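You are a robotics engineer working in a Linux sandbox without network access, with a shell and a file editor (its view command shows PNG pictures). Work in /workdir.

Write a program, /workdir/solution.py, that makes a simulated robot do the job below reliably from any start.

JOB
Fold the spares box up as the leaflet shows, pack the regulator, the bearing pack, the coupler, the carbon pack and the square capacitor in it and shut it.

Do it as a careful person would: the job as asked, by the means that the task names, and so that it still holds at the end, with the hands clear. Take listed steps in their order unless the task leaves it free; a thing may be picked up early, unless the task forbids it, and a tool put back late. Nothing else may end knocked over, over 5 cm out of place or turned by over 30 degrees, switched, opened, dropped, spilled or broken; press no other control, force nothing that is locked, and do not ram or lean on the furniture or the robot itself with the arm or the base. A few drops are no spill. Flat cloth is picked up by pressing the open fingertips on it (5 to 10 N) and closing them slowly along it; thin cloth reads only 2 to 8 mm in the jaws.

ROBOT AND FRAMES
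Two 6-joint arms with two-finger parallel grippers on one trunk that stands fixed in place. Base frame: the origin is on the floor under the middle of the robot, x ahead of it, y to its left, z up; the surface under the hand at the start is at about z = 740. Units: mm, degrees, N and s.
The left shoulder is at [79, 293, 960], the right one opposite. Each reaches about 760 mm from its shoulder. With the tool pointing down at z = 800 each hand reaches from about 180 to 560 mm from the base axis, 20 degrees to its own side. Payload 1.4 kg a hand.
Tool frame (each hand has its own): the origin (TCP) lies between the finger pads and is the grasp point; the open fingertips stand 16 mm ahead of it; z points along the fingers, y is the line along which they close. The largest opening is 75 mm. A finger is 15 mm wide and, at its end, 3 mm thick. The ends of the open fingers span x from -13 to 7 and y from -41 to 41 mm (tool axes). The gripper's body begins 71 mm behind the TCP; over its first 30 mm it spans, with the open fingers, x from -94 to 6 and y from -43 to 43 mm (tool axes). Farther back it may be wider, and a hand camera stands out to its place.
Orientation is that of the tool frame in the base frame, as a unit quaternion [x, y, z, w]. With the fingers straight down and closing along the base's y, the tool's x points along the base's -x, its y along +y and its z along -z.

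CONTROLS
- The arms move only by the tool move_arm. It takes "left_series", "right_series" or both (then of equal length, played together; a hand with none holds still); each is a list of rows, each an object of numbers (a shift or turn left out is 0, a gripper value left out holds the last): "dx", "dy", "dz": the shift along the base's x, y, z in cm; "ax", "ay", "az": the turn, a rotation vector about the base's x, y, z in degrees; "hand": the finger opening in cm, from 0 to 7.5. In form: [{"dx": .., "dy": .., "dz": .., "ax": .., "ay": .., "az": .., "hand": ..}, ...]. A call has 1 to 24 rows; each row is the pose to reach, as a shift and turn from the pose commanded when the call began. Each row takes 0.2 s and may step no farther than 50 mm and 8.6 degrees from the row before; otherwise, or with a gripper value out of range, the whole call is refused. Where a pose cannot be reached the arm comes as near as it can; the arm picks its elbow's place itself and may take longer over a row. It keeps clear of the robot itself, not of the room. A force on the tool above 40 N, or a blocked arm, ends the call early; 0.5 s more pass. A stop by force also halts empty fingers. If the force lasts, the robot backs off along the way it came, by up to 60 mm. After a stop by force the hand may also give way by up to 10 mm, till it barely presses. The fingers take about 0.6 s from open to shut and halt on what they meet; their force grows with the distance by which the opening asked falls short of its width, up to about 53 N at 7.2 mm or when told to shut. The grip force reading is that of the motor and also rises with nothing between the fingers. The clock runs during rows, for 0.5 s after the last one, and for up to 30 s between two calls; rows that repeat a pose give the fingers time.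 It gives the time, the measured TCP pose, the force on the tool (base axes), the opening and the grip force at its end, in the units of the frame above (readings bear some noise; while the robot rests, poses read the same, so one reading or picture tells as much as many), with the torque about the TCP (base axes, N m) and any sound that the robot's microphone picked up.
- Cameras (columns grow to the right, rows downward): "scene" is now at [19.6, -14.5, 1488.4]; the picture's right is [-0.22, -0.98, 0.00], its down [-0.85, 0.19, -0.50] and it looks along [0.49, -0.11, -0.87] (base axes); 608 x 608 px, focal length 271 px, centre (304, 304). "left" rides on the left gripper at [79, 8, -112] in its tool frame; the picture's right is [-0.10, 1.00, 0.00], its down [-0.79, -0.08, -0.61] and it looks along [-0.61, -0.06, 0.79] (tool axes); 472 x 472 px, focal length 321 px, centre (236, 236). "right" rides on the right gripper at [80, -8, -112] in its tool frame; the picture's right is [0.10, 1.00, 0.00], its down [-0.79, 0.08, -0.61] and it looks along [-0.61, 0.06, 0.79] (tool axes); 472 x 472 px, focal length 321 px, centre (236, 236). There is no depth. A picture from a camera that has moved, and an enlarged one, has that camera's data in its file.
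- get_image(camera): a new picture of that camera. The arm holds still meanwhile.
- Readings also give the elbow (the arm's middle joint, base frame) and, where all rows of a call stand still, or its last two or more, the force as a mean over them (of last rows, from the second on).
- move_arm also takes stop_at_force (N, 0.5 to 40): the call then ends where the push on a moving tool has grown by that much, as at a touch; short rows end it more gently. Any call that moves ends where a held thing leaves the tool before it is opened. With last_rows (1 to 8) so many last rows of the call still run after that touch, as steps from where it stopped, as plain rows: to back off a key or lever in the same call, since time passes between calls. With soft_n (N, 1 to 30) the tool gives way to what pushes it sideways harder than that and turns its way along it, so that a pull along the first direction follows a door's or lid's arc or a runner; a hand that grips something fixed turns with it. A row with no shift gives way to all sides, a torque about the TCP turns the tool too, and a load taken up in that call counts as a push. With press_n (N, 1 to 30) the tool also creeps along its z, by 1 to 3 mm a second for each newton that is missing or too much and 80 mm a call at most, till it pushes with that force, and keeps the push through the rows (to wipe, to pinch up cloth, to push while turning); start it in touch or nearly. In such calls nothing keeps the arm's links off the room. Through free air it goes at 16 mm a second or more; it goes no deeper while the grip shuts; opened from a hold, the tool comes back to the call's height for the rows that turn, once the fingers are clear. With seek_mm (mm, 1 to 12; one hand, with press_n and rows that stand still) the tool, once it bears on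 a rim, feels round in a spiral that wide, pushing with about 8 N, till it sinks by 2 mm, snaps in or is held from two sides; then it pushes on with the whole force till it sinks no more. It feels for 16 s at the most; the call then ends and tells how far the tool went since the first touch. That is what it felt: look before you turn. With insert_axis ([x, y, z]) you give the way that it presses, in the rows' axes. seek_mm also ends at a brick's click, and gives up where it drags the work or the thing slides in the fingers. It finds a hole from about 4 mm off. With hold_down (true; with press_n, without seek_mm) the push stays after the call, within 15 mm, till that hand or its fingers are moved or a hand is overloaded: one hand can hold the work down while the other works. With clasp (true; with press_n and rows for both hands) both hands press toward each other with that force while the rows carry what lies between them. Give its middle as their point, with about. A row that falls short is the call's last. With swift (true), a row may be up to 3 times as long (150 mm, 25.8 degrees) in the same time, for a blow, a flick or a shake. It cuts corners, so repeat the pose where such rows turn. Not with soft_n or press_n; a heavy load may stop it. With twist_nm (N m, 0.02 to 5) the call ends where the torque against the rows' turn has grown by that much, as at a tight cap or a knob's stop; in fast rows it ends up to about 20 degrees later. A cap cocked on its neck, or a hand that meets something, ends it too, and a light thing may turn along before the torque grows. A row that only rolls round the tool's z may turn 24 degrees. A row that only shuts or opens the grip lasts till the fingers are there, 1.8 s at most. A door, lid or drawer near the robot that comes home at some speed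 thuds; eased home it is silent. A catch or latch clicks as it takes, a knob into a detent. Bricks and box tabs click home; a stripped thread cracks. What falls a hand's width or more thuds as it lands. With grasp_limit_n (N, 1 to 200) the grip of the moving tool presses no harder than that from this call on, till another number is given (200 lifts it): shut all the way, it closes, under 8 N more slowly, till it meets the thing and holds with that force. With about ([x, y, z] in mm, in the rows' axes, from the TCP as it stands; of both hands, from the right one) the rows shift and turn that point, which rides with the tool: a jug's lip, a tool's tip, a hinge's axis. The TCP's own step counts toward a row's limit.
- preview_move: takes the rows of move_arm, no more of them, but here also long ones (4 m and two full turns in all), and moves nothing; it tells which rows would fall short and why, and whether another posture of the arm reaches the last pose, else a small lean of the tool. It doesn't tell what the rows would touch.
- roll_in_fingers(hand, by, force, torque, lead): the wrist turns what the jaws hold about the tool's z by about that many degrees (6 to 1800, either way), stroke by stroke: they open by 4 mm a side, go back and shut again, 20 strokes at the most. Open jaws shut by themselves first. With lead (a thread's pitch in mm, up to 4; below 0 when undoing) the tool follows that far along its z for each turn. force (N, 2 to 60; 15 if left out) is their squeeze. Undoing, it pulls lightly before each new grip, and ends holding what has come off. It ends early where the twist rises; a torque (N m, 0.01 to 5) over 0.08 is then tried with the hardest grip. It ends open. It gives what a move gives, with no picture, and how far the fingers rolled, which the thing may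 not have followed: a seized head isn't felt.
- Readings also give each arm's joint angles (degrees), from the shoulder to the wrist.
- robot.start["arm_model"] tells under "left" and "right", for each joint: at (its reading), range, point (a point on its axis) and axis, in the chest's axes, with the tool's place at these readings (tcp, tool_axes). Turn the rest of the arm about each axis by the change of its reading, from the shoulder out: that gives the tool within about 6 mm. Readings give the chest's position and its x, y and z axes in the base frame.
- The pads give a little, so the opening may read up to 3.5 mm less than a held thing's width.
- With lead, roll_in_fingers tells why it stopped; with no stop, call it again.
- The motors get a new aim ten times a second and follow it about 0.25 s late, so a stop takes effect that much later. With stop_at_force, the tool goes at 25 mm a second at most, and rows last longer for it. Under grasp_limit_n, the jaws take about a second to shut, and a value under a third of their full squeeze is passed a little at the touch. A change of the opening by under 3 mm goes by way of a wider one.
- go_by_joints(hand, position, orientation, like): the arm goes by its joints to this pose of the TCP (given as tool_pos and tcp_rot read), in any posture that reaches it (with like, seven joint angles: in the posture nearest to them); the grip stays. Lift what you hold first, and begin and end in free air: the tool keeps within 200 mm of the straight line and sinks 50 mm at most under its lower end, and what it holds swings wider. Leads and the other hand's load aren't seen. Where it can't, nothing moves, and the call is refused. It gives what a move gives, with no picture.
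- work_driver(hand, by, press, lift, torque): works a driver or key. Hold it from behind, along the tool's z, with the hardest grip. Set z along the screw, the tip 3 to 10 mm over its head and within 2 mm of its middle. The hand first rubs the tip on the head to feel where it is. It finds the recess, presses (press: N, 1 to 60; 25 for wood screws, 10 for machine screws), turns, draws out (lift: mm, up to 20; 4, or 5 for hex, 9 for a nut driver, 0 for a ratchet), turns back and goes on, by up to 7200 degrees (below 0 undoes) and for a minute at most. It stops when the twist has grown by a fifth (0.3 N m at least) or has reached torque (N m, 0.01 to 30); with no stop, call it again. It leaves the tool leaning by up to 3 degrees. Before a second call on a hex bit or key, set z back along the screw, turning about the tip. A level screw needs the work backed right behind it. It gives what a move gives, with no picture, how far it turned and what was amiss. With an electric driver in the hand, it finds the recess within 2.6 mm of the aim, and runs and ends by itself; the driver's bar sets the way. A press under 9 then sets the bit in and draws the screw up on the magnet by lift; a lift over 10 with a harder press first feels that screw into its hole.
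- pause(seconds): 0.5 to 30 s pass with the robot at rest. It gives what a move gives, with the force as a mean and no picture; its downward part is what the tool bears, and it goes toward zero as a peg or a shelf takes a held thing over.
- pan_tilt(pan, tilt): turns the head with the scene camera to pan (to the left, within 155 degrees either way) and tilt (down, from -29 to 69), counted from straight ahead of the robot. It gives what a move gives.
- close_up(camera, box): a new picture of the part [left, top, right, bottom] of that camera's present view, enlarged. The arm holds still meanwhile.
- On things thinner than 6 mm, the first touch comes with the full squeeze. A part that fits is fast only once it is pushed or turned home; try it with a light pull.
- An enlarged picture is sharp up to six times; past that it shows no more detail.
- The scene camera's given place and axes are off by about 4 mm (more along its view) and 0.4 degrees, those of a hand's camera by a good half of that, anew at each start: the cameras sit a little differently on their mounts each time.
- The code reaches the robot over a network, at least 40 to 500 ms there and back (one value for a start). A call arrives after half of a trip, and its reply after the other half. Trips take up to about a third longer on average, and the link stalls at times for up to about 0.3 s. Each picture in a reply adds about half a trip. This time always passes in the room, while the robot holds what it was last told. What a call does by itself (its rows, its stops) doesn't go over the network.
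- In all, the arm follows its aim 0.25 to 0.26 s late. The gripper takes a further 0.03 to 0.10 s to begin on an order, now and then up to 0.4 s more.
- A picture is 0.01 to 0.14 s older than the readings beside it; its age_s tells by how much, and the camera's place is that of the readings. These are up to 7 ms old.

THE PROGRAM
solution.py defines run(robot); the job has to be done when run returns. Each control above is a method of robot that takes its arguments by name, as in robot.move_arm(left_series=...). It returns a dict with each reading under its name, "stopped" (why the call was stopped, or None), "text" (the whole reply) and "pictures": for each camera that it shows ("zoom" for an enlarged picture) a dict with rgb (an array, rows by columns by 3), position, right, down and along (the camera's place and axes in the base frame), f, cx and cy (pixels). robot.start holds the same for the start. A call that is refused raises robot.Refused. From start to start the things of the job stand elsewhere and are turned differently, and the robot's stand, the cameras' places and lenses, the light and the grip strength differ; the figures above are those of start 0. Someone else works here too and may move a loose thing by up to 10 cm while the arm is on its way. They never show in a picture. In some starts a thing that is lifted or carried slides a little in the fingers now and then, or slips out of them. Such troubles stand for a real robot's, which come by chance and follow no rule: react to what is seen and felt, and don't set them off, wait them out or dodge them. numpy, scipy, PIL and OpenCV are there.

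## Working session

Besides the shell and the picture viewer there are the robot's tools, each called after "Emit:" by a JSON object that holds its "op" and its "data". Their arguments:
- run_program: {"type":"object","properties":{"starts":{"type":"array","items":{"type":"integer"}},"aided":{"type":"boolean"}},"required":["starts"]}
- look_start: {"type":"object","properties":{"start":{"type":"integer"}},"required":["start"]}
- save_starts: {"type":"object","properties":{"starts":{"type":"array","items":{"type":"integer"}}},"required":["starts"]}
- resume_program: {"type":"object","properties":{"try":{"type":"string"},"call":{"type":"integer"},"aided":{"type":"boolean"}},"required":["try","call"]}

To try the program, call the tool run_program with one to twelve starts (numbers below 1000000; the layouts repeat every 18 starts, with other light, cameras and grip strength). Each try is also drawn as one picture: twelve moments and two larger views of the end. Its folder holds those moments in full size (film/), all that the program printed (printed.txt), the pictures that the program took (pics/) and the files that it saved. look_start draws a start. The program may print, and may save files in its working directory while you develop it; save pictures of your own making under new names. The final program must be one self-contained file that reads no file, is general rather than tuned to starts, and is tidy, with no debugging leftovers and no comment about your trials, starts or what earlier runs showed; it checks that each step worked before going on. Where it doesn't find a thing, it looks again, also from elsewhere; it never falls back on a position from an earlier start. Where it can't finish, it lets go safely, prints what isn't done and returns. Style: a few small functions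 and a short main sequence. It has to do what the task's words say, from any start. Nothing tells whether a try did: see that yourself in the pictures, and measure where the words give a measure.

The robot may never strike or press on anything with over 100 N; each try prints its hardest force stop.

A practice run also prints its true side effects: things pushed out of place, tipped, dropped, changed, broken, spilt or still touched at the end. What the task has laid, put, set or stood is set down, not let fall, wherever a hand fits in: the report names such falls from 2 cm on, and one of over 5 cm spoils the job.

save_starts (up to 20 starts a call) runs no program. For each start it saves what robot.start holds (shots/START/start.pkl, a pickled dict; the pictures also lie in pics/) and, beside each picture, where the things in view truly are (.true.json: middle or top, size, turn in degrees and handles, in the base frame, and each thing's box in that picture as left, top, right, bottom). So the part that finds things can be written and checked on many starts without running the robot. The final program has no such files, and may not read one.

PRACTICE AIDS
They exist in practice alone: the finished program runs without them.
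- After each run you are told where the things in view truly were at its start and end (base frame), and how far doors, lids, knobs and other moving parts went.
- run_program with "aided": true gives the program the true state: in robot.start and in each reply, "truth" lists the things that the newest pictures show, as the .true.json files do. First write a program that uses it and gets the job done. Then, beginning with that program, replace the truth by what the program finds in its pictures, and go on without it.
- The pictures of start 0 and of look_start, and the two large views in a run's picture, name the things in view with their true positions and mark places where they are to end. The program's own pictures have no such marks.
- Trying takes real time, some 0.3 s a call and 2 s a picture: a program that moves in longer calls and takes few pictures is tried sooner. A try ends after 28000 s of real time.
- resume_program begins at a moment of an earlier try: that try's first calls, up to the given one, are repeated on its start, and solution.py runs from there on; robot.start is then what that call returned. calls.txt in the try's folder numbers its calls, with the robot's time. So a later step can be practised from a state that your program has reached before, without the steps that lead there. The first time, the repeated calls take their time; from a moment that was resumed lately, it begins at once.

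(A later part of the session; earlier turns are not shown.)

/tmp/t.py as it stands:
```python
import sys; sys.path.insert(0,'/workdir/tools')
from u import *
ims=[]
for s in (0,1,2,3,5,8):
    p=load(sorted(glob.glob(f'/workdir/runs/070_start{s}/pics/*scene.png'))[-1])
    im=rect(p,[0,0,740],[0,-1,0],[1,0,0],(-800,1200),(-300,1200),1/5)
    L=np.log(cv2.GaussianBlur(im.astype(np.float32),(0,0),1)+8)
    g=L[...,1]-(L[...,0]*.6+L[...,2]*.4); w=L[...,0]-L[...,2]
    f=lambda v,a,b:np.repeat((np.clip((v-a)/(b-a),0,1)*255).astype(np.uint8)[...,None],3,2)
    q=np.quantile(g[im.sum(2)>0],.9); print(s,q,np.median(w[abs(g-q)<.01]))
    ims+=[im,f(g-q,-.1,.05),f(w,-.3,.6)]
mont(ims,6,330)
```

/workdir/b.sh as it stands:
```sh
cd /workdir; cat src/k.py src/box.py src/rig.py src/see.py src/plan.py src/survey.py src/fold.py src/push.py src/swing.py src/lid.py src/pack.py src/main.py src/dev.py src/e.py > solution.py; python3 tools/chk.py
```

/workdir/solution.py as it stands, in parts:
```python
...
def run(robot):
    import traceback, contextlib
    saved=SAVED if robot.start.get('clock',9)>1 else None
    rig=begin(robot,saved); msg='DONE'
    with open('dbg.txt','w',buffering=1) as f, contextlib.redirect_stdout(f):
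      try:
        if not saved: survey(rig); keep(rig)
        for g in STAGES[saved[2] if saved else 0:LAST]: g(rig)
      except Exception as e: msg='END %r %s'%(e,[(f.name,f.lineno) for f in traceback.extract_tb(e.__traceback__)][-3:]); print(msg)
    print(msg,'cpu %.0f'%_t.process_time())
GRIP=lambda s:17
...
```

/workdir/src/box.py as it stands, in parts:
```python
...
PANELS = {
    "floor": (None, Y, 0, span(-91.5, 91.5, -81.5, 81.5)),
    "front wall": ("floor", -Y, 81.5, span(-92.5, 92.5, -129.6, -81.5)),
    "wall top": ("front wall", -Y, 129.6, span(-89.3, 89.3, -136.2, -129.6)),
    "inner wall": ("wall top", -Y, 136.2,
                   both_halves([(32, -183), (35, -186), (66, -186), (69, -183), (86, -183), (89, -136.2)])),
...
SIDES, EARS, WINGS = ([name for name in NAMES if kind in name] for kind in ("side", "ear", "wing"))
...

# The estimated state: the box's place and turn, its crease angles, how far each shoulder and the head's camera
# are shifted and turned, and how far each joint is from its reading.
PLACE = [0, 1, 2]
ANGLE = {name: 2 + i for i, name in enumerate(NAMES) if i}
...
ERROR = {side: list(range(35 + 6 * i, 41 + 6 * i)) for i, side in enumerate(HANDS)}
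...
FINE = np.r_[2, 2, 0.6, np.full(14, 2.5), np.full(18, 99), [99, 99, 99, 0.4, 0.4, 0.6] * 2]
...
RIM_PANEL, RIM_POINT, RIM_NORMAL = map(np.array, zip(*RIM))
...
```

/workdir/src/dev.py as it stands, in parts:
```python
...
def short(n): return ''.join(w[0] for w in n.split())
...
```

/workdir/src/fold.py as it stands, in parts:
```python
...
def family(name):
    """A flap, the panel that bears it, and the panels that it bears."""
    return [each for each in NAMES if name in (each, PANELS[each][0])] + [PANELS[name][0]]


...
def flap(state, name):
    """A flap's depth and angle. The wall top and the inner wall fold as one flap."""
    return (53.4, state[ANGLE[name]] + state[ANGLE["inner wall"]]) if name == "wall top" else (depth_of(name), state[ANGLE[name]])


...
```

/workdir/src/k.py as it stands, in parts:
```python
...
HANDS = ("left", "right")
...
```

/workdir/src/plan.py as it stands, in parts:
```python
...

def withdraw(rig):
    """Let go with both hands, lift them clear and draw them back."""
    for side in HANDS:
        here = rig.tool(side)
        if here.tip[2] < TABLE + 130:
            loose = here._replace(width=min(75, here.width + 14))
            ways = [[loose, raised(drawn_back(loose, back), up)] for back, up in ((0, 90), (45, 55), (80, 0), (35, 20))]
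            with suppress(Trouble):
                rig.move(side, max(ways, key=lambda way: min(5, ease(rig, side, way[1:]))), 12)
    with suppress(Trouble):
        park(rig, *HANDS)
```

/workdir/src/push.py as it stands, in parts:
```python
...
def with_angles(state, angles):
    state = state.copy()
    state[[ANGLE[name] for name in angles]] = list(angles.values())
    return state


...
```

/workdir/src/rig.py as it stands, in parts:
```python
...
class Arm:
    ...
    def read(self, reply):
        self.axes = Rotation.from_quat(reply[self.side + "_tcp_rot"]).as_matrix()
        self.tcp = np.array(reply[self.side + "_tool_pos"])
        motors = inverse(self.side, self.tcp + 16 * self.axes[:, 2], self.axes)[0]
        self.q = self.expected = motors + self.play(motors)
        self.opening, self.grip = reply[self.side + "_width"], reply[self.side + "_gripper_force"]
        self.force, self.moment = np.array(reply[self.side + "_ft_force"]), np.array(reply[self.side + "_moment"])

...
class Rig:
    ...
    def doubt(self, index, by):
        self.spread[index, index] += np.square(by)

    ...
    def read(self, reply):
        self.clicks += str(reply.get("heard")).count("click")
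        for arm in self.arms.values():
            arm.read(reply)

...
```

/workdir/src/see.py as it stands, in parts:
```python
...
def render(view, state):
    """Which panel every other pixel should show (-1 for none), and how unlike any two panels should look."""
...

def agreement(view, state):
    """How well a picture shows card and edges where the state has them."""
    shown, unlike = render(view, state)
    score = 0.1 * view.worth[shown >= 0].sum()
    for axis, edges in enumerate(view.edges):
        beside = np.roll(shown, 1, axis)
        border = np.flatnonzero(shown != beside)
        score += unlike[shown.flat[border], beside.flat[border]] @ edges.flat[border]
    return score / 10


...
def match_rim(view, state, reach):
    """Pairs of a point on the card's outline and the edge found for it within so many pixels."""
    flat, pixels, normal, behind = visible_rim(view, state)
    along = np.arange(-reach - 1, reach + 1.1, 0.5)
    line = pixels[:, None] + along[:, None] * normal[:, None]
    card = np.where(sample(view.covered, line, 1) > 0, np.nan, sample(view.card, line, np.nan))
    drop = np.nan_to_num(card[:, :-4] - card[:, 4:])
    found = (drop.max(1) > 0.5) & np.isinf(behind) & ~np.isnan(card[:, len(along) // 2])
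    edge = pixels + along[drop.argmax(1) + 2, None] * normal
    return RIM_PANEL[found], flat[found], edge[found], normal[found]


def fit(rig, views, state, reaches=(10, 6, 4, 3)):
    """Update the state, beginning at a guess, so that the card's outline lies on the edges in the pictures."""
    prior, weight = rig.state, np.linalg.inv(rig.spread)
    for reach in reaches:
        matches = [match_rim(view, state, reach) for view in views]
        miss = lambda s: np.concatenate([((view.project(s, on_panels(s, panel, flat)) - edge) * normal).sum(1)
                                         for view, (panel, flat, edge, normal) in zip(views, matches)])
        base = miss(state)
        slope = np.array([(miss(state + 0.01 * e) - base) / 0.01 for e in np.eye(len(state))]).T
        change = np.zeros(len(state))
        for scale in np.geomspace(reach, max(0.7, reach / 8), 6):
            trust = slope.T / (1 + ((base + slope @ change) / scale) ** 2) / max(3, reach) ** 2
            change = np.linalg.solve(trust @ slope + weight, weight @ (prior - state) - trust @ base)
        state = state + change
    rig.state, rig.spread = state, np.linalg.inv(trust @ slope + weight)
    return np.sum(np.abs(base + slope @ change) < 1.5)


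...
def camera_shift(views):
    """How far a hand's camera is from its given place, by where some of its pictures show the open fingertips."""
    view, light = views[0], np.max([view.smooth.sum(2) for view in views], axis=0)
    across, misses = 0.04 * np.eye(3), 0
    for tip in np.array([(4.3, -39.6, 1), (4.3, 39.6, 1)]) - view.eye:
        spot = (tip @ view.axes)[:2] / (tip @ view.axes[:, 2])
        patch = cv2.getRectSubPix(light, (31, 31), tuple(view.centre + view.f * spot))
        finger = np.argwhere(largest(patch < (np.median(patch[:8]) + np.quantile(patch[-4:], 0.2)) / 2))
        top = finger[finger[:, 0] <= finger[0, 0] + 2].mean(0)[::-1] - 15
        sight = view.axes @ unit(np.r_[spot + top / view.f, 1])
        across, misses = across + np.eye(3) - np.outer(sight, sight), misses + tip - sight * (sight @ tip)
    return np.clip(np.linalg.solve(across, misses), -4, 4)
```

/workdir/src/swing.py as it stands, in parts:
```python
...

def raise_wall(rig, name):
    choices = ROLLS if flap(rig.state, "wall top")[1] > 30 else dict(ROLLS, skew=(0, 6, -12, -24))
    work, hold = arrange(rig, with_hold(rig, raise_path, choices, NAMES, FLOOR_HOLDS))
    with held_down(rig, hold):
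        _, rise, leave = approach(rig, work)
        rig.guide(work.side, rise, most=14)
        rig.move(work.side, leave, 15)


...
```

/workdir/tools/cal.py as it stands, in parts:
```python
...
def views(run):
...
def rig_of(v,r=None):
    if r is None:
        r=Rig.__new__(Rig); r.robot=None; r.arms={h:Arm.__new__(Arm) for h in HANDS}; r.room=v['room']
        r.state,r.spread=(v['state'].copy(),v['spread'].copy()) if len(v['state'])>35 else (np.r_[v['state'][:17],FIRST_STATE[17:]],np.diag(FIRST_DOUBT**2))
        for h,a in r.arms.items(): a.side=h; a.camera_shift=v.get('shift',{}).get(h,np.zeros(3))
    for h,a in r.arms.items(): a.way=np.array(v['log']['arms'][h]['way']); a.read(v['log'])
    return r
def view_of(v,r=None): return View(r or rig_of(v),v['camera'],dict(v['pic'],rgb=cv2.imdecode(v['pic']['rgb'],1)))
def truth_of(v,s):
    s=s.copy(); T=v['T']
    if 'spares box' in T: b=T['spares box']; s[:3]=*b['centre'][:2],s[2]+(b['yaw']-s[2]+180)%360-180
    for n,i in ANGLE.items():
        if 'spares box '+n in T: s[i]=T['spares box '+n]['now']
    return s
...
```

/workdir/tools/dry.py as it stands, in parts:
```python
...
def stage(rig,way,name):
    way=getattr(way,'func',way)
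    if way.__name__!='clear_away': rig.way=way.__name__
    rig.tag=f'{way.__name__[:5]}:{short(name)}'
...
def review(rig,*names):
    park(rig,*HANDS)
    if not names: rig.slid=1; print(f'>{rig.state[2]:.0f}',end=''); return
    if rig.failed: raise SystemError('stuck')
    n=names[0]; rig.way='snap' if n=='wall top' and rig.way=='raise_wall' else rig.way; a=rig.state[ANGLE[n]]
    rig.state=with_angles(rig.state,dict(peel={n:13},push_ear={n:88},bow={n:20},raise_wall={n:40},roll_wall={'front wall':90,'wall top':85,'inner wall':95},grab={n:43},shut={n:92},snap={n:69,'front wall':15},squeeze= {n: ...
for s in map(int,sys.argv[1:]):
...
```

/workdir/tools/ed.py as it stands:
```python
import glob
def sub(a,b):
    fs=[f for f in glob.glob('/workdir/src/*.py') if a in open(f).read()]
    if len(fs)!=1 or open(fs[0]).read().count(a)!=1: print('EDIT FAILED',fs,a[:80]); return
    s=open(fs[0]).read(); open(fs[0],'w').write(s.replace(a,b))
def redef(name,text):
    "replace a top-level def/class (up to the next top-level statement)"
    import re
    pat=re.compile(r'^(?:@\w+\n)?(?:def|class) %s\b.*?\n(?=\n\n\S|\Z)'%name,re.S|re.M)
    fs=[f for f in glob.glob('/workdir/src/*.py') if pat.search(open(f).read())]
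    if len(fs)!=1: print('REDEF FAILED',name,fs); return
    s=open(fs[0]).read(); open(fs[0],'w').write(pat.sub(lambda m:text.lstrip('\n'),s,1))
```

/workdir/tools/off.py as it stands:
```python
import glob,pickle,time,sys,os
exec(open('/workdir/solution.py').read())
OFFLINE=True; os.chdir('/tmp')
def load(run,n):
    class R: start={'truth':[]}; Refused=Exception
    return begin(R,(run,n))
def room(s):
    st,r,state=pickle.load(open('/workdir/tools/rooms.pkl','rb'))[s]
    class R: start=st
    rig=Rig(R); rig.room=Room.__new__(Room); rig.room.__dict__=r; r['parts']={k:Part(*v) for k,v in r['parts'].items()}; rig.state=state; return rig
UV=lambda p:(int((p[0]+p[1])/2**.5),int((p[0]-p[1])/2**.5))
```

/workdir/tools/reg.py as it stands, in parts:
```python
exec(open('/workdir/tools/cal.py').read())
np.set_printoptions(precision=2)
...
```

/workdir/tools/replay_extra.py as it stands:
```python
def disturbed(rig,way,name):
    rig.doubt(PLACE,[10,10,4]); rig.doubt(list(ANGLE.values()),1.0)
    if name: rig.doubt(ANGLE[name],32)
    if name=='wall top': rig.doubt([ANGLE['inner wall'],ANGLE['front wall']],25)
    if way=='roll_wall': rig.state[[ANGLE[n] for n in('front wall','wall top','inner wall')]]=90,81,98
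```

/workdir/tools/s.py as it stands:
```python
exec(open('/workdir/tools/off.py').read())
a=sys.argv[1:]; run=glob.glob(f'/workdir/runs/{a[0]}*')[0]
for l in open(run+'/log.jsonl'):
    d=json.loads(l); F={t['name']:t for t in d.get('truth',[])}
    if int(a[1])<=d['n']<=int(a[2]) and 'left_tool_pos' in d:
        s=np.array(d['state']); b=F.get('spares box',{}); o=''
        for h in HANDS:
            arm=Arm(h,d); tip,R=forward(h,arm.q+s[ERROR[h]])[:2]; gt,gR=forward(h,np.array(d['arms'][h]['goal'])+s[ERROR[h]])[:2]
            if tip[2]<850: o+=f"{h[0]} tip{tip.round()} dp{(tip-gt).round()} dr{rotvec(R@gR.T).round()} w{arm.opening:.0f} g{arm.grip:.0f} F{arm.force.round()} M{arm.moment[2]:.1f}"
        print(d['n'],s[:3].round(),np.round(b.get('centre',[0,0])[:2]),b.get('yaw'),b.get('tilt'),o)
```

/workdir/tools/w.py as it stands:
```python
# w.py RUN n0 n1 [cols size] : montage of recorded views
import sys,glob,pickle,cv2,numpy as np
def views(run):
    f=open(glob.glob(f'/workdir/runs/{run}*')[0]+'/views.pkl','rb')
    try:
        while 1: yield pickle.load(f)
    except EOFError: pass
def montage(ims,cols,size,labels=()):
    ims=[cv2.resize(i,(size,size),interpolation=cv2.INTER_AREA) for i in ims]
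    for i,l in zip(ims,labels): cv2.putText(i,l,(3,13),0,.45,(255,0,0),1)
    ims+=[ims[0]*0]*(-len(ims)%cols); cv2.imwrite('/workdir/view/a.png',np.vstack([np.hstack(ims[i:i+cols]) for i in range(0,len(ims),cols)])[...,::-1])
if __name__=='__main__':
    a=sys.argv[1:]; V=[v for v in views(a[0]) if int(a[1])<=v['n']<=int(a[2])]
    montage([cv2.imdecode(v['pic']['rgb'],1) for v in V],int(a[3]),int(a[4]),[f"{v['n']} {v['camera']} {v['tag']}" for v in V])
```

View /workdir/view/a.png

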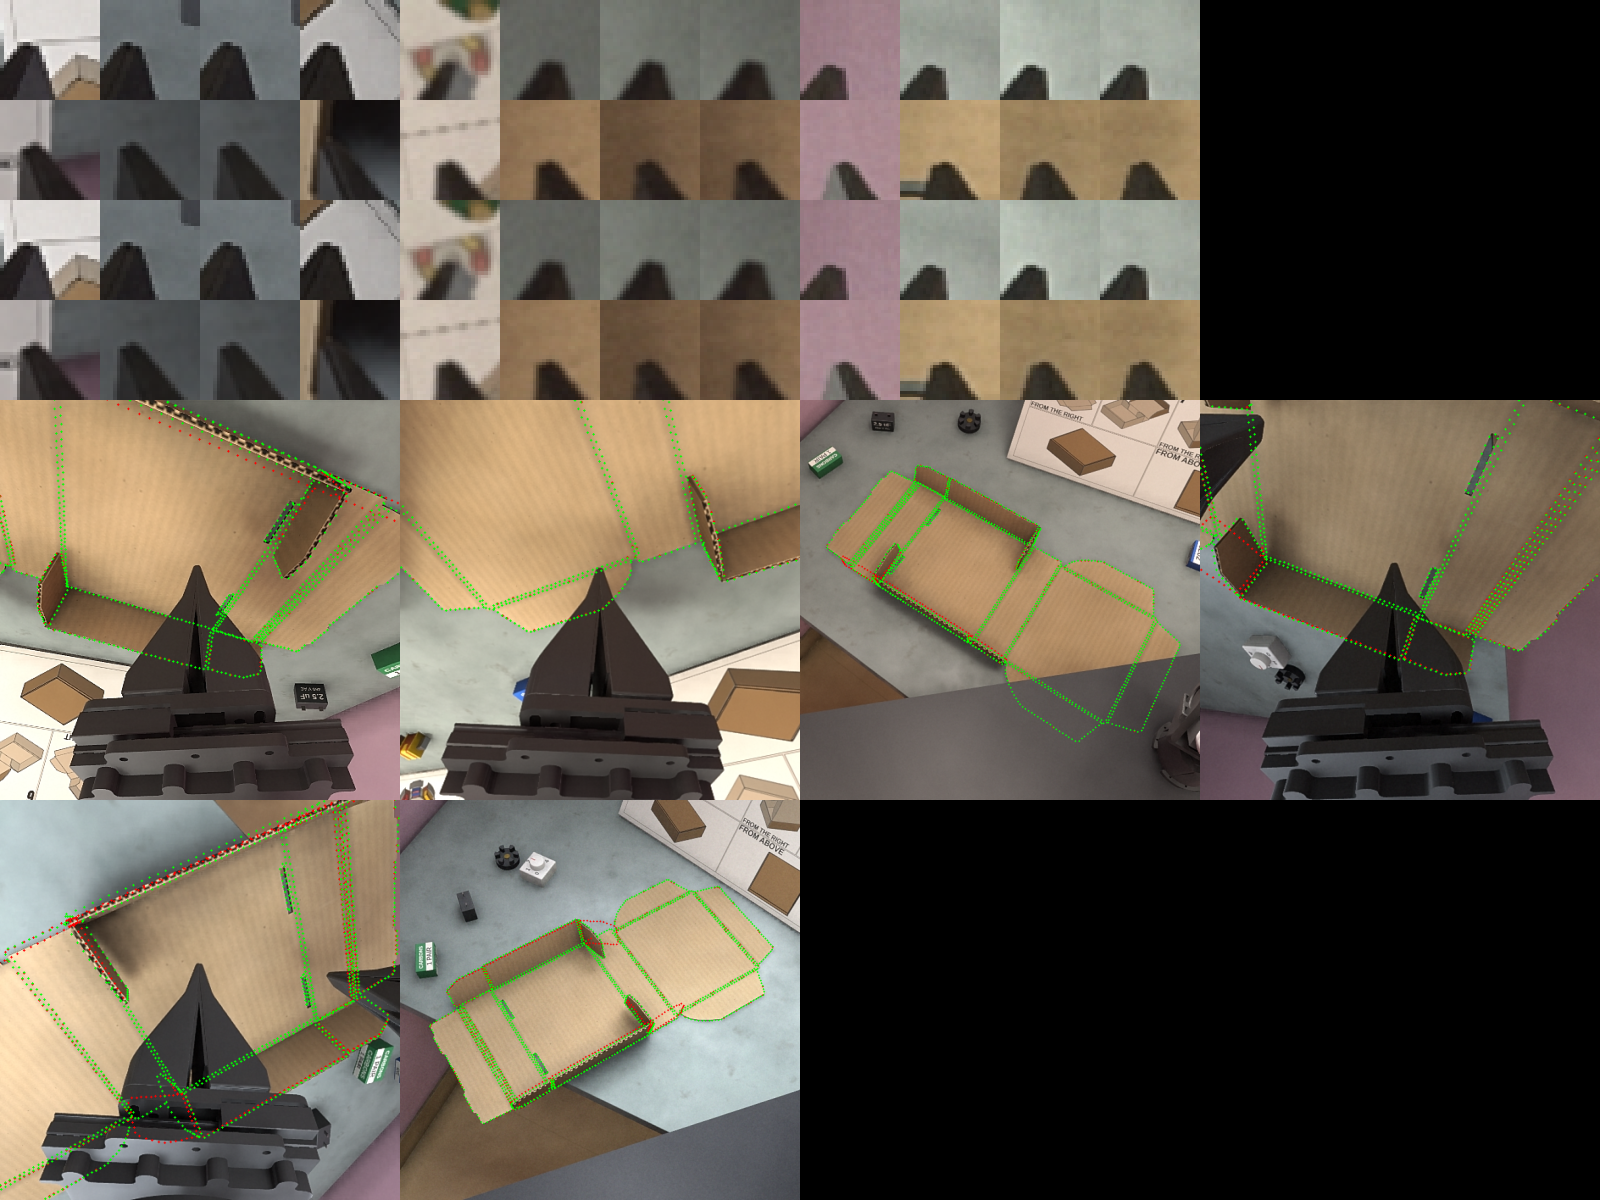

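```bash
cd /workdir; cat > /tmp/e.py <<'E'
exec(open('/workdir/tools/ed.py').read())
sub("np.max([view.smooth.sum(2) for view in views], axis=0)","np.median([view.smooth.sum(2) for view in views], axis=0)")
redef('search','''
def search(views, guess, doubt):
    """Set the doubtful numbers of a state, one at a time and ever more finely, to what agrees best with the pictures."""
    state, wrists = guess, [i for view in views for i in ERROR.get(view.camera, [])]
    from_head = [view for view in views if view.camera == "scene"]
    for level, coarse in enumerate((2, 1.6, 1)):
        for i in PLACE + sorted([*ANGLE.values(), *wrists], key=lambda i: -doubt[i] / FINE[i]):
            if doubt[i] > FINE[i] * (1.5, 1, 1)[level]:
                step, angle = FINE[i] * coarse, i in ANGLE.values()
                count = int(max(1, 130 / step if angle and level == 1 and from_head else (3.5, 1.5, 0)[level] * doubt[i] / step))
                tries = state + np.outer(np.arange(-count, count + 1) * step, np.arange(len(state)) == i)
                tries = [each for each in tries if not angle or -4 < each[i] < 125 or each[i] == state[i]]
                judges = from_head if from_head and i in PLACE and level < 2 else views
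                state = max(tries, key=lambda s: agreement(judges, s) - np.log1p(((s[i] - guess[i]) / doubt[i]) ** 2 / 2))
    return state
''')
redef('estimate','''
def estimate(rig, *views, hope=None):
    """Update the state from some pictures, which may show the angles hoped for, and tell how well the outline fits the last."""
    guesses = [rig.state] + [with_angles(rig.state, hope) for hope in filter(None, [hope])]
    state = max((search(views, guess, np.sqrt(np.diag(rig.spread))) for guess in guesses), key=partial(agreement, views))
    rig.state = with_angles(rig.state, {name: state[i] for name, i in ANGLE.items()})
    return fit(rig, views, state)
''')
redef('agreement','''
def agreement(views, state):
    """How well some pictures show card and edges where the state has them."""
    score = 0
    for view in views:
        shown, unlike = render(view, state)
        score += view.worth[shown >= 0].sum() / 100
        for axis, edges in enumerate(view.edges):
            beside = np.roll(shown, 1, axis)
            border = np.flatnonzero(shown != beside)
            score += unlike[shown.flat[border], beside.flat[border]] @ edges.flat[border] / 10
    return score
''')
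sub('''    found = (drop.max(1) > 0.5) & np.isinf(behind) & ~np.isnan(card[:, len(along) // 2])
    edge = pixels + along[drop.argmax(1) + 2, None] * normal
    return RIM_PANEL[found], flat[found], edge[found], normal[found]''','''    due = np.isinf(behind) & ~np.isnan(card[:, len(along) // 2])
    found, edge = due & (drop.max(1) > 0.5), pixels + along[drop.argmax(1) + 2, None] * normal
    return RIM_PANEL[found], flat[found], edge[found], normal[found], due.sum()''')
sub("for view, (panel, flat, edge, normal) in zip","for view, (panel, flat, edge, normal, _) in zip")
sub("    return np.sum(np.abs(base + slope @ change) < 1.5)","    return np.sum(np.abs(base + slope @ change) < 1.5) / (sum(match[-1] for match in matches) + 10)")
sub("and tell how well the outline fits the last.","and tell what share of the outline fits.")
sub('''def withdraw(rig):''','''def unsettle(rig, name, shove=(10, 10, 4)):
    """Forget what may have changed in the work on a flap."""
    def doubt_of(each):
        if name and each in family(name):
            return 30 if each == name else 8 if abs(rig.state[ANGLE[each]]) > 4 else 1
        locked = each in FRONT and rig.state[ANGLE["inner wall"]] > 80
        return 0.4 if locked or abs(rig.state[ANGLE[each]]) < 4 else 3
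    box = PLACE + list(ANGLE.values())
    rig.spread[box] = rig.spread[:, box] = 0
    rig.doubt(box, [*shove, *map(doubt_of, ANGLE)])


def withdraw(rig):''')
sub('''SLOTS = ''','''FRONT = {"front wall": 90, "wall top": 81, "inner wall": 98, **{name: 90 for name in SIDES + EARS if "back" not in name}}
SLOTS = ''')
E
python3 /tmp/e.py; sh b.sh
cat > tools/replay.py <<'E'
exec(open('/workdir/tools/cal.py').read())
for run in sys.argv[1:]:
    VS=[v for v in views(run) if v['camera']!='scene' or v['pic']['f']>300]; first=next(i for i,v in enumerate(VS) if v['camera']!='scene' and len(v['parts'])==5); VS=VS[first-1:]
    r=rig_of(VS[0]); out=[]; cases=[]; held=[]; K=[]; P=[]; prev=''; t0=time.process_time(); err=[]
    for h in HANDS: r.arms[h].camera_shift=camera_shift([view_of(v,rig_of(v,r)) for v in [v for v in VS if v['camera']==h and v['arms'][h][1]>74.5][:3]])
    for v in VS:
        rig_of(v,r); t=time.time(); c=v['camera']; hope=None
        if v['way']=='shut' and v['n']>1004: break
        if v['way'] in('pack','clear_away') and not v['tag']: continue
        if c!='scene': r.doubt(ERROR[c],[0.13,0.13,0.13,0.22,0.22,0.22])
        if v['tag']:
            if not held: slid=np.abs(v['state'][:3]-last[:3]).max()>6; stop=v['state'][:3].copy()
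            held.append(v)
            if c!='scene': continue
            if slid: r.state[:3]=stop
            else: hope={'push_ear':{v['name']:87,PANELS[v['name']][0]:78},'roll_wall':FRONT,'raise_wall':{'front wall':10,'wall top':56}}.get(v['way'])
            unsettle(r,None if slid else v['name']); vs=held; held=[]
        else: vs=[v]
        before=r.state.copy(),r.spread.copy(); k=estimate(r,*[view_of(u,rig_of(u,r)) for u in vs],hope=hope); last=v['state']; T=truth_of(v,r.state); d=r.state-T
        cases.append((vs,before,r.state.copy(),T,{h:r.arms[h].camera_shift for h in HANDS})); K.append(k); P.append(d[:3]); dp=d[:3]-np.median(P[-9:],0)
        bad=' '.join(f"{short(n)}{T[i]:.0f}>{r.state[i]:.0f}" for n,i in ANGLE.items() if abs(d[i])>6); key=re.sub(r'[-\d>]','',bad)
        if v['tag'] and not slid: err.append(d[ANGLE[v['name']]])
        if key!=prev or np.abs(dp).max()>3 or k<.5: out.append(f"{v['n']}{v['way'][:2] if v['tag'] else ''} {bad}{dp.round().astype(int) if np.abs(dp).max()>3 else ''} k{k:.1f}")
        prev=key
    print(run,'cpu %.0f'%(time.process_time()-t0),*[r.arms[h].camera_shift for h in HANDS],'k',np.quantile(K,[0,.1,.5])*100,'off',np.median(P,0),'err',np.quantile(err,[0,.1,.5,.9,1]),' | '.join(out)); pickle.dump([([{k:x for k,x in u.items() if k!='room'} for u in c[0]],)+c[1:] for c in cases],open(f'/tmp/cases_{run}.pkl','wb'))
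E
export OMP_NUM_THREADS=1; time (python3 tools/replay.py 079_start2 079_start1 & python3 tools/replay.py 079_start12 079_start5; wait) | cut -c1-1200
```

```text
079_start2 cpu 87 [1.  1.2 0.2] [3.3 0.1 0.2] k [61.1 73.9 85.2] off [-5.8 -0.7  0.2] err [-4.2 -1.2 -0.2  0.7  5. ] 468bo rfe87>95 rbe82>75 lfe86>99 lbe88>79 k0.9 | 477bo  k0.9 | 493 lfe85>78 k0.9 | 520ra  k0.9 | 593ra rfe87>101 k0.9 | 646ro  k0.9 | 679gr bw23>15 rbe82>73 lbe88>78 k0.7 | 687gr lbe88>80 k0.8 | 704  k0.8 | 735sq ls91>85 k0.9 | 997 [-7 -3  0] k0.7
079_start1 cpu 18 [2.2 0.2 0.8] [-1.3  2.2 -0.7] k [59.6 76.9 90. ] off [ 1.1 -5.4 -0. ] err [-0.8 -0.8  0.2  2.4  9.1] 287sq ls21>30 k0.9 | 290  k0.8
079_start12 cpu 115 [-0.8  2.7  0.7] [ 1.1  0.7 -1.5] k [14.9 67.5 86.6] off [2.3 0.6 0.1] err [-77.3  -1.5   0.1   1.2   1.9] 375  k0.4 | 387  k0.1 | 449 rfe87>96 k0.5 | 473ra  k0.9 | 608 rfe86>78 k0.9 | 635ra  k1.0 | 725 rs84>75 k0.8 | 744sq  k0.9 | 749 rfe87>81[-4 -3  0] k0.8 | 779 rfe87>81[-4 -2  0] k0.9 | 833ro wt81>4 lfe90>98 k1.0 | 907gr wt81>11 lf39>46 lfe90>98 k0.9 | 909 wt81>11 lf39>46 rlw0>8 lfe90>98 k0.5 | 920gr wt81>11 lfe90>98 k0.9
079_start5 cpu 57 [-0.1 -2.  -2.1] [1.2 1.6 3.3] k [ 0.  67.4 86.1] off [-1.9  1.8  0.2] err [-2.4 -1.4  0.4  5.8 17. ] 25 [-1 -3  0] k0.9 | 32  k0.0 | 380bo fw-1>16 k0.7 | 398bo  k0.8 | 411  k0.4 | 418ra rfe90>97 k0.8 | 442ra  k0.9 | 499ra fw10>17 k0.8 | 506ra  k0.9
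real	2m54.031s
user	4m37.560s
sys	0m1.152s
```

```bash
cd /workdir; cat tools/d.sh; cat tools/t.py; sh tools/d.sh 079_start2 "pack" 420; sh tools/d.sh 079_start2 shut 2000
```

```text
# d.sh RUN [pattern] [width]
for d in /workdir/runs/$1*; do echo "#### $(basename $d)"; cat $d/dbg.txt | tr '\n' ' ' | sed 's/==/\n/g; s/  */ /g; s/ ;//g' | grep -v "clear_away [a-z ]*$" | grep -E "${2:-.}" | cut -c1-${3:-420}; done
# t.py RUN n0 n1 hand panel : tool pose in the panel's crease frame
exec(open('/workdir/tools/off.py').read())
a=sys.argv[1:]; run=glob.glob(f'/workdir/runs/{a[0]}*')[0]; h=a[3]; name=[n for n in NAMES if short(n)==a[4]][0]; T={}
for l in open(run+'/log.jsonl'):
    d=json.loads(l); F={t['name']:t for t in d.get('truth',[])}; T.update(F)
    if int(a[1])<=d['n']<=int(a[2]) and h+'_tool_pos' in d:
        s=np.array(d['state']); b=T['spares box']; s[:3]=*b['centre'][:2],b['yaw']
        arm=Arm(h,d); tip,R=forward(h,arm.q+s[ERROR[h]])[:2]; gt,gR=forward(h,np.array(d['arms'][h]['goal'])+s[ERROR[h]])[:2]
        par,out,cr,_=PANELS[name]; S,t=panel_frames(lying(s))[par]; B=S@np.c_[out,np.cross(out,Z),Z]; o=t+S@middle_of(name)
        y=R[:,1]*np.sign(R[:,1]@B[:,0]); P=lambda p:np.round((p-o)@B,1)[[0,2]]
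        le=lambda R:np.degrees(np.arctan2(-R[:,2]@B[:,0],-R[2,2])); sk=lambda R:np.degrees(np.arcsin(R[:,2]@B[:,1]))
        print(d['n'],f"out{P(tip+y*arm.opening/2)} in{P(tip-y*arm.opening/2)} lean{le(R):.1f}/{le(gR):.1f} sk{sk(R):.0f}/{sk(gR):.0f} w{arm.opening:.0f} g{arm.grip:.0f} F{np.round(-arm.force@B).astype(int)} M{np.array(d[h+'_moment'])@B[:,1]:.1f} dp{np.round((tip-gt)@B).astype(int)} a={F.get('spares box '+name,{}).get('now')} par={F.get('spares box '+par,{}).get('now')} {b.get('tilt','')}")
#### 079_start2
 [64] clear_away carbon pack plan l15 le=22 sp=30 tu=180 tw=-16 ti=-20 sh=0 | l8 le=22 sp=8 ti=-20 tu=180 go=0 hand car 0.68 [-8 1 -1]; hand car 0.67 [-8 -1 -1]; w27 w27 w27 hand car 0.70 [-6 1 1]; 
 [78] clear_away bearing pack plan r17 le=30 sp=30 tu=0 tw=0 ti=20 sh=0 | r20 le=30 sp=8 ti=20 tu=75 go=4 hand bea 0.63 [ 2 13 0]; hand bea 0.68 [ 2 12 0]; w40 w40 w40 hand bea 0.69 [ -5 -16 0]; 
 [875] pack regulator plan l20 le=22 sp=30 tu=270 tw=0 | l8 le=22 sp=8 ti=0 tu=270 tw=0 go=0 hand reg 0.61 [1 5 1]; hand reg 0.26 [-58 -7 -31]; hand reg 0.62 [3 9 1]; hand reg 0.23 [-57 0 -35]; hand reg 0.62 [3 9 1]; hand reg 0.20 [-55 4 -39]; hand reg 0.19 [-7 65 35]; w44 w44 w44 hand reg 0.51 [ 13 -21 -1]; 
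 [889] pack bearing pack plan r20 le=22 sp=30 tu=90 tw=0 | r8 le=22 sp=8 ti=0 tu=90 tw=0 go=0 hand bea 0.70 [ 0 -25 0]; the bearing pack has moved bea 0.79 [-3 0 0]; 
 [895] pack bearing pack plan r20 le=22 sp=30 tu=0 tw=0 | r8 le=22 sp=8 ti=0 tu=90 tw=0 go=0 hand bea 0.78 [ -4 -14 0]; hand bea 0.75 [ -8 -16 0]; hand bea 0.75 [ -8 -16 0]; w10 the bearing pack is not in the jaws bea 0.79 [-4 -1 -2]; 
 [907] pack bearing pack plan r20 le=22 sp=30 tu=180 tw=0 | r8 le=22 sp=8 ti=0 tu=90 tw=0 go=0 hand bea 0.68 [ -8 -24 -2]; hand bea 0.68 [-10 -26 -2]; w40 w40 w40 hand bea 0.48 [-4 11 -1]; 
 [921] pack coupler plan r20 le=36 sp=30 tu=0 tw=0 | r10 le=36 sp=8 ti=0 tu=0 tw=0 go=0 hand cou 0.71 [ 6 -4 -10]; hand cou 0.57 [ 8 -6 -10]; w26 w26 w26 hand cou 0.58 [ 15 10 -24]; 
 [935] pack carbon pack plan l-2 le=22 sp=30 tu=180 tw=0 | l6 le=22 sp=8 ti=0 tu=270 tw=0 go=0 hand car 0.76 [3 5 1]; the carbon pack has moved car 0.79 [-2 0 1]; 
 [943] pack carbon pack plan l10 le=36 sp=30 tu=270 tw=0 | l5 le=36 sp=8 ti=0 tu=270 tw=0 go=0 hand car 0.74 [ 4 10 1]; hand car 0.75 [ 9 14 1]; hand car 0.75 [ 9 14 1]; w49 w49 w49 hand car 0.74 [11 -7 0]; 
 [958] pack square capacitor plan r15 le=43 sp=30 tu=270 tw=32 ti=0 sh=5 | r20 le=43 sp=8 ti=0 tu=75 go=1 hand squ 0.80 [ 6 0 -4]; hand squ 0.66 [8 0 8]; hand squ 0.69 [4 0 8]; w22 w22 w22 hand squ 0.63 [ 2 5 -2]; 
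 [972] pack square capacitor plan l20 le=12 sp=30 tu=90 tw=0 | l10 le=12 sp=8 ti=0 tu=270 tw=0 go=0 hand squ 0.72 [ 1 4 -2]; the square capacitor has moved squ 0.80 [-2 0 -2]; 
 [980] pack square capacitor plan l20 le=12 sp=30 tu=180 tw=0 | l10 le=12 sp=8 ti=0 tu=270 tw=0 go=0 hand squ 0.69 [ 2 4 -2]; hand squ 0.67 [ 2 8 -2]; hand squ 0.67 [ 4 6 -2]; w20 w20 w20 hand squ 0.47 [ 6 -2 2]; 
#### 079_start2
 [994] shut lid [1004] RESULT box [389, -156, 6] plan l6 al=0 fl=0 sk=-15 | r20 al=0 fl=180 sk=0 | r20 al=0 fl=180 sk=0 | l9 al=-40 fl=0 sk=0 le=16 [1010] lid w0 g44 F[ 4 -4 -5] at[ -2 263 38] dp[-2 -1 0] box [389, -152, 6] [1012] lid w0 g45 F[ 7 -12 1] at[ -2 49 151] dp[-2 1 -1] box [389, -152, 6] l=20 [1013] lid w44 g1 F[10 -1 -2] at[ -2 -76 48] dp[-2 -9 -6] box [390, -163, 6] iw=98 l=16 [1014] lid w0 g44 F[ 0 -1 -6] at[ 1 25 115] dp[ 0 -7 7] box [390, -161, 6] l=38 [1015] lid w44 g0 F[-1 -2 5] at[ -4 -126 80] dp[-3 5 -6] box [390, -161, 6] [1016] lid w0 g45 F[ 6 -12 -4] at[ 5 11 108] dp[ 4 -8 15] box [396, -175, 5] l=41 [1017] lid w44 g0 F[-1 0 3] at[ -1 -135 151] dp[-1 9 -6] box [396, -175, 5] bw=90 lbe=90 rbe=90 [1023] tuck w72 g0 F[ 5 5 -4] at[ 3 -45 94] dp[ 3 -4 2] box [389, -171, 11] bw=80 lbe=89 l=34 lf=66 rbe=89 [1024] tuck w62 g0 F[ 8 11 -4] at[ 4 -35 92] dp[ 4 -7 4] box [391, -172, 12] bw=82 l=27 lf=80 [1025] tuck w62 g0 F[ 0 1 -5] at[ 6 -23 78] dp[6 8 3] box [398, -178, 16] bw=79 l=28 [1026] tuck w62 g0 F[ 0 -1 -5] at[ 0 -19 61] dp[-1 15 -1] box [398, -178, 16] ls=89 [1027] tuck w74 g0 F[-1 -2 -3] at[ 0 -39 59] dp[ 0 2 -2] box [398, -178, 16] [1028] tuck w74 g0 F[8 3 0] at[ -6 -40 47] dp[ -6 2 -11] box [398, -178, 16] [1029] tuck w74 g0 F[ 6 2 -2] at[ -9 -39 35] dp[-10 2 -17] box [398, -179, 16] [1037] RESULT box [399, -181, 14] lf=66 END Trouble('the lid does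 not stay folded') [('run', 1747), ('shut_lid', 1655), ('fold', 1574)] 
```

```bash
cd /workdir; python3 tools/w.py 079_start2 1004 1020 3 520
```

```text
(no output)
```

View /workdir/view/a.png

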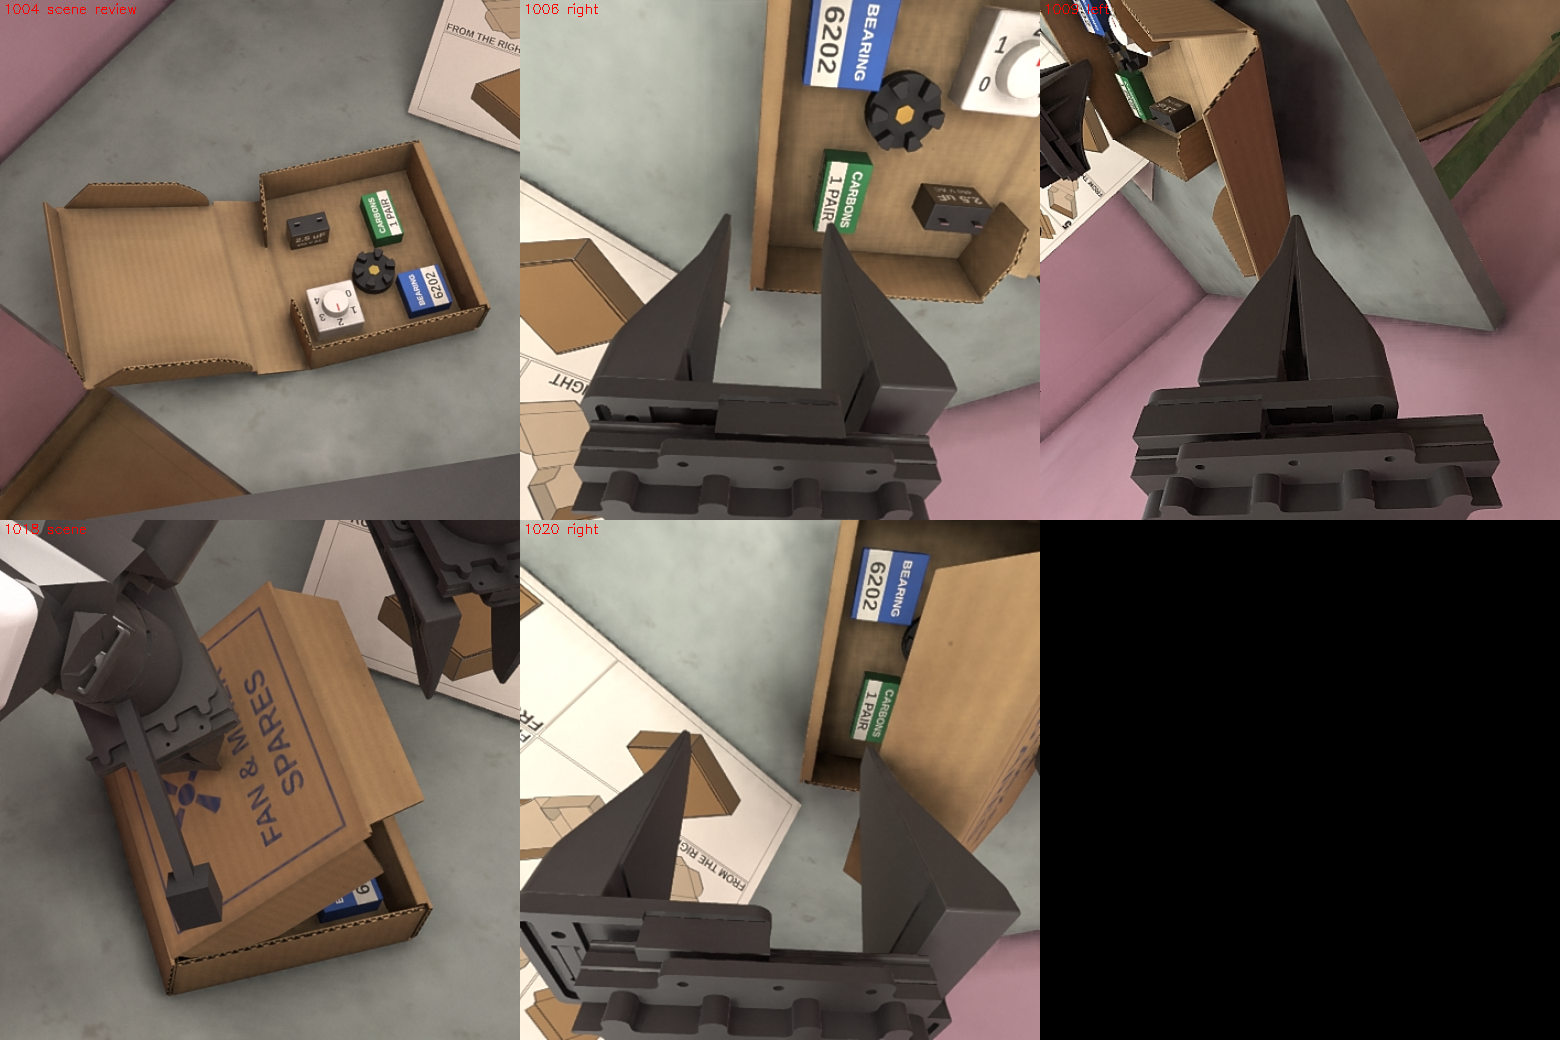

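```bash
cd /workdir; sh tools/d.sh 079 "push_ear" 330 | sed 's/RESULT box//; s/push_ear//; s/w0 g4[0-9]//'; python3 tools/s.py 079_start12 305 316
```

```text
#### 079_start1
#### 079_start12
 [302]  left back ear plan r15 pe=155 fi=80 la=110 le=0 sw=0 | l12 x=50 y=-110 ro=80 le=15 sw=-20 [311] ear w0 g39 F[-5 -5 -2] at[-54 13 16] dp[-10 -6 3] box [417, -152, 153] lbe=11 ls=83 rs=83 [318]  [417, -152, 153] 
 [318]  left back ear plan r15 pe=155 fi=80 la=110 le=0 sw=0 | l12 x=50 y=-110 ro=80 le=15 sw=-20 [327] ear w0 g39 F[-5 -5 -1] at[-54 14 17] dp[-11 -6 3] box [417, -152, 153] lbe=19 [334]  [417, -152, 153] 
 [334]  left back ear plan r16 pe=155 fi=-30 la=110 le=0 sw=0 | l12 x=50 y=-110 ro=80 le=15 sw=-20 [341] ear w0 g39 F[-7 -6 -3] at[-50 16 16] dp[-7 -4 3] box [416, -152, 153] lbe=149 ls=72 [348]  [417, -152, 153] 
 [348]  right back ear [358]  [405, -84, -166] plan r16 pe=155 fi=80 la=0 le=0 sw=22 | l18 x=0 y=-50 ro=80 le=15 sw=0 [365] ear w0 g39 F[10 -1 5] at[76 36 8] dp[10 -3 -5] box [405, -84, -166] rbe=169 rs=82 [372] RESULT box [405, -84, -166] 
 [372]  left front ear [382]  [400, -86, -146] plan l15 pe=155 fi=-80 la=-140 le=0 sw=0 | r18 x=0 y=150 ro=0 le=0 sw=0 [389] ear  F[-4 13 -1] at[-47 -31 14] dp[-7 6 1] box [400, -86, -146] lbe=83 lfe=8 ls=83 rbe=94 [396] RESULT box [400, -86, -146] 
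 [396]  left front ear plan l15 pe=155 fi=30 la=-140 le=0 sw=0 | r18 x=0 y=150 ro=0 le=0 sw=0 [403] ear  F[-7 13 -2] at[-41 -28 18] dp[-4 9 5] box [400, -86, -146] lfe=142 ls=80 [410]  [400, -86, -146] 
 [410]  left front ear plan l15 pe=155 fi=-30 la=-140 le=0 sw=0 | r18 x=0 y=150 ro=0 le=0 sw=0 [417] ear  F[-6 13 -1] at[-42 -30 15] dp[-4 7 1] box [400, -86, -146] lfe=146 [424]  [400, -86, -146] 
 [424]  right front ear [433]  [406, -121, 136] plan l13 pe=155 fi=-80 la=0 le=12 sw=0 | r18 x=0 y=150 ro=-80 le=0 sw=0 [440] ear  F[14 1 2] at[ 63 -34 4] dp[ 6 0 -9] box [406, -121, 136] rfe=155 rs=78 [447] RESULT box [406, -121, 136] 
#### 079_start2
 [342]  left back ear plan r16 pe=155 fi=30 la=110 le=0 sw=0 | l10 x=50 y=-110 ro=80 le=15 sw=-20 [350] ear  F[-5 -7 -3] at[-52 12 13] dp[-8 -8 1] box [371, -117, 138] lbe=65 ls=84 rs=82 [357]  [371, -118, 138] 
 [357]  left back ear plan r16 pe=155 fi=0 la=140 le=0 sw=0 | l15 x=50 y=-110 ro=0 le=15 sw=0 [364] ear  F[-4 -7 -2] at[-45 26 16] dp[ -7 -11 3] box [371, -118, 138] lbe=75 ls=82 [371]  [371, -118, 138] 
 [371]  left back ear plan r16 pe=155 fi=0 la=110 le=0 sw=0 | l10 x=50 y=-110 ro=80 le=15 sw=-20 [378] ear  F[-6 -6 -2] at[-50 11 15] dp[-6 -9 2] box [371, -118, 138] ls=80 [385]  [371, -118, 137] 
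 [385]  left back ear plan r15 pe=155 fi=30 la=140 le=0 sw=0 | l15 x=50 y=-110 ro=0 le=15 sw=0 [392] ear  F[-5 -7 -2] at[-44 30 15] dp[-6 -7 2] box [371, -118, 137] lbe=153 [399]  [371, -118, 137] lbe=89 
 [399]  right front ear plan l4 pe=155 fi=-80 la=0 le=12 sw=0 | r17 x=-50 y=150 ro=-80 le=0 sw=0 [406] ear  F[14 0 3] at[ 63 -30 6] dp[ 5 3 -7] box [371, -118, 137] rfe=156 rs=79 [413]  [371, -118, 137] 
 [413]  left front ear plan r6 pe=155 fi=-30 la=0 le=24 sw=22 | l8 x=50 y=-110 ro=80 le=30 sw=-20 [422] ear  F[1 7 2] at[-54 -58 11] dp[ 4 -6 -2] box [370, -119, 137] lfe=151 rfe=87 rs=78 [430]  [371, -120, 137] 
 [430]  right back ear [438]  [433, -145, 116] [446] RESULT box [418, -22, 57] plan l14 pe=155 fi=-80 la=-140 le=0 sw=0 | r14 x=-50 y=-110 ro=-80 le=0 sw=20 [453] ear  F[ 2 -11 -2] at[41 32 16] dp[ 3 -5 3] box [418, -22, 57] lfe=86 rbe=148 rs=86 [460] RESULT box [419, -22, 57] rbe=83 
#### 079_start5
 [277]  right front ear [285]  [302, -199, 125] plan l11 pe=155 fi=-80 la=0 le=24 sw=-22 | r10 x=-50 y=55 ro=80 le=0 sw=20 [293] ear w0 g35 F[9 1 4] at[ 58 -12 6] dp[ 7 3 -8] box [302, -199, 125] rfe=161 rs=79 [301] RESULT box [302, -199, 125] 
 [301]  left back ear plan r10 pe=155 fi=-30 la=140 le=-14 sw=-22 | l8 x=50 y=-110 ro=80 le=15 sw=-20 [308] ear w0 g36 F[-4 -5 -4] at[-53 39 13] dp[ -5 -12 0] box [304, -200, 126] lbe=153 ls=86 rfe=91 [315]  [304, -200, 126] lbe=86 
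 [315]  left front ear [323]  [343, -202, 145] plan r13 pe=155 fi=0 la=-55 le=24 sw=0 | l2 x=50 y=-110 ro=80 le=30 sw=0 [331] ear w0 g37 F[2 6 5] at[-68 -36 4] dp[ 1 8 -9] box [343, -203, 144] lfe=154 ls=77 [338] RESULT box [344, -205, 144] 
 [338]  right back ear [347]  [284, -96, 175] [357] RESULT box [304, -59, -135] lfe=88 ls=84 plan r15 pe=155 fi=80 la=0 le=0 sw=22 | l14 x=-50 y=-50 ro=0 le=15 sw=0 [364] ear w0 g36 F[ 7 -5 3] at[77 32 10] dp[ 9 -7 -3] box [304, -59, -135] rbe=169 [371] RESULT box [304, -59, -135] Traceback (most recent call last):
  File "/workdir/tools/s.py", line 8, in <module>
    arm=Arm(h,d); tip,R=forward(h,arm.q+s[ERROR[h]])[:2]; gt,gR=forward(h,np.array(d['arms'][h]['goal'])+s[ERROR[h]])[:2]
                                        ~^^^^^^^^^^
IndexError: index 35 is out of bounds for axis 0 with size 35
```

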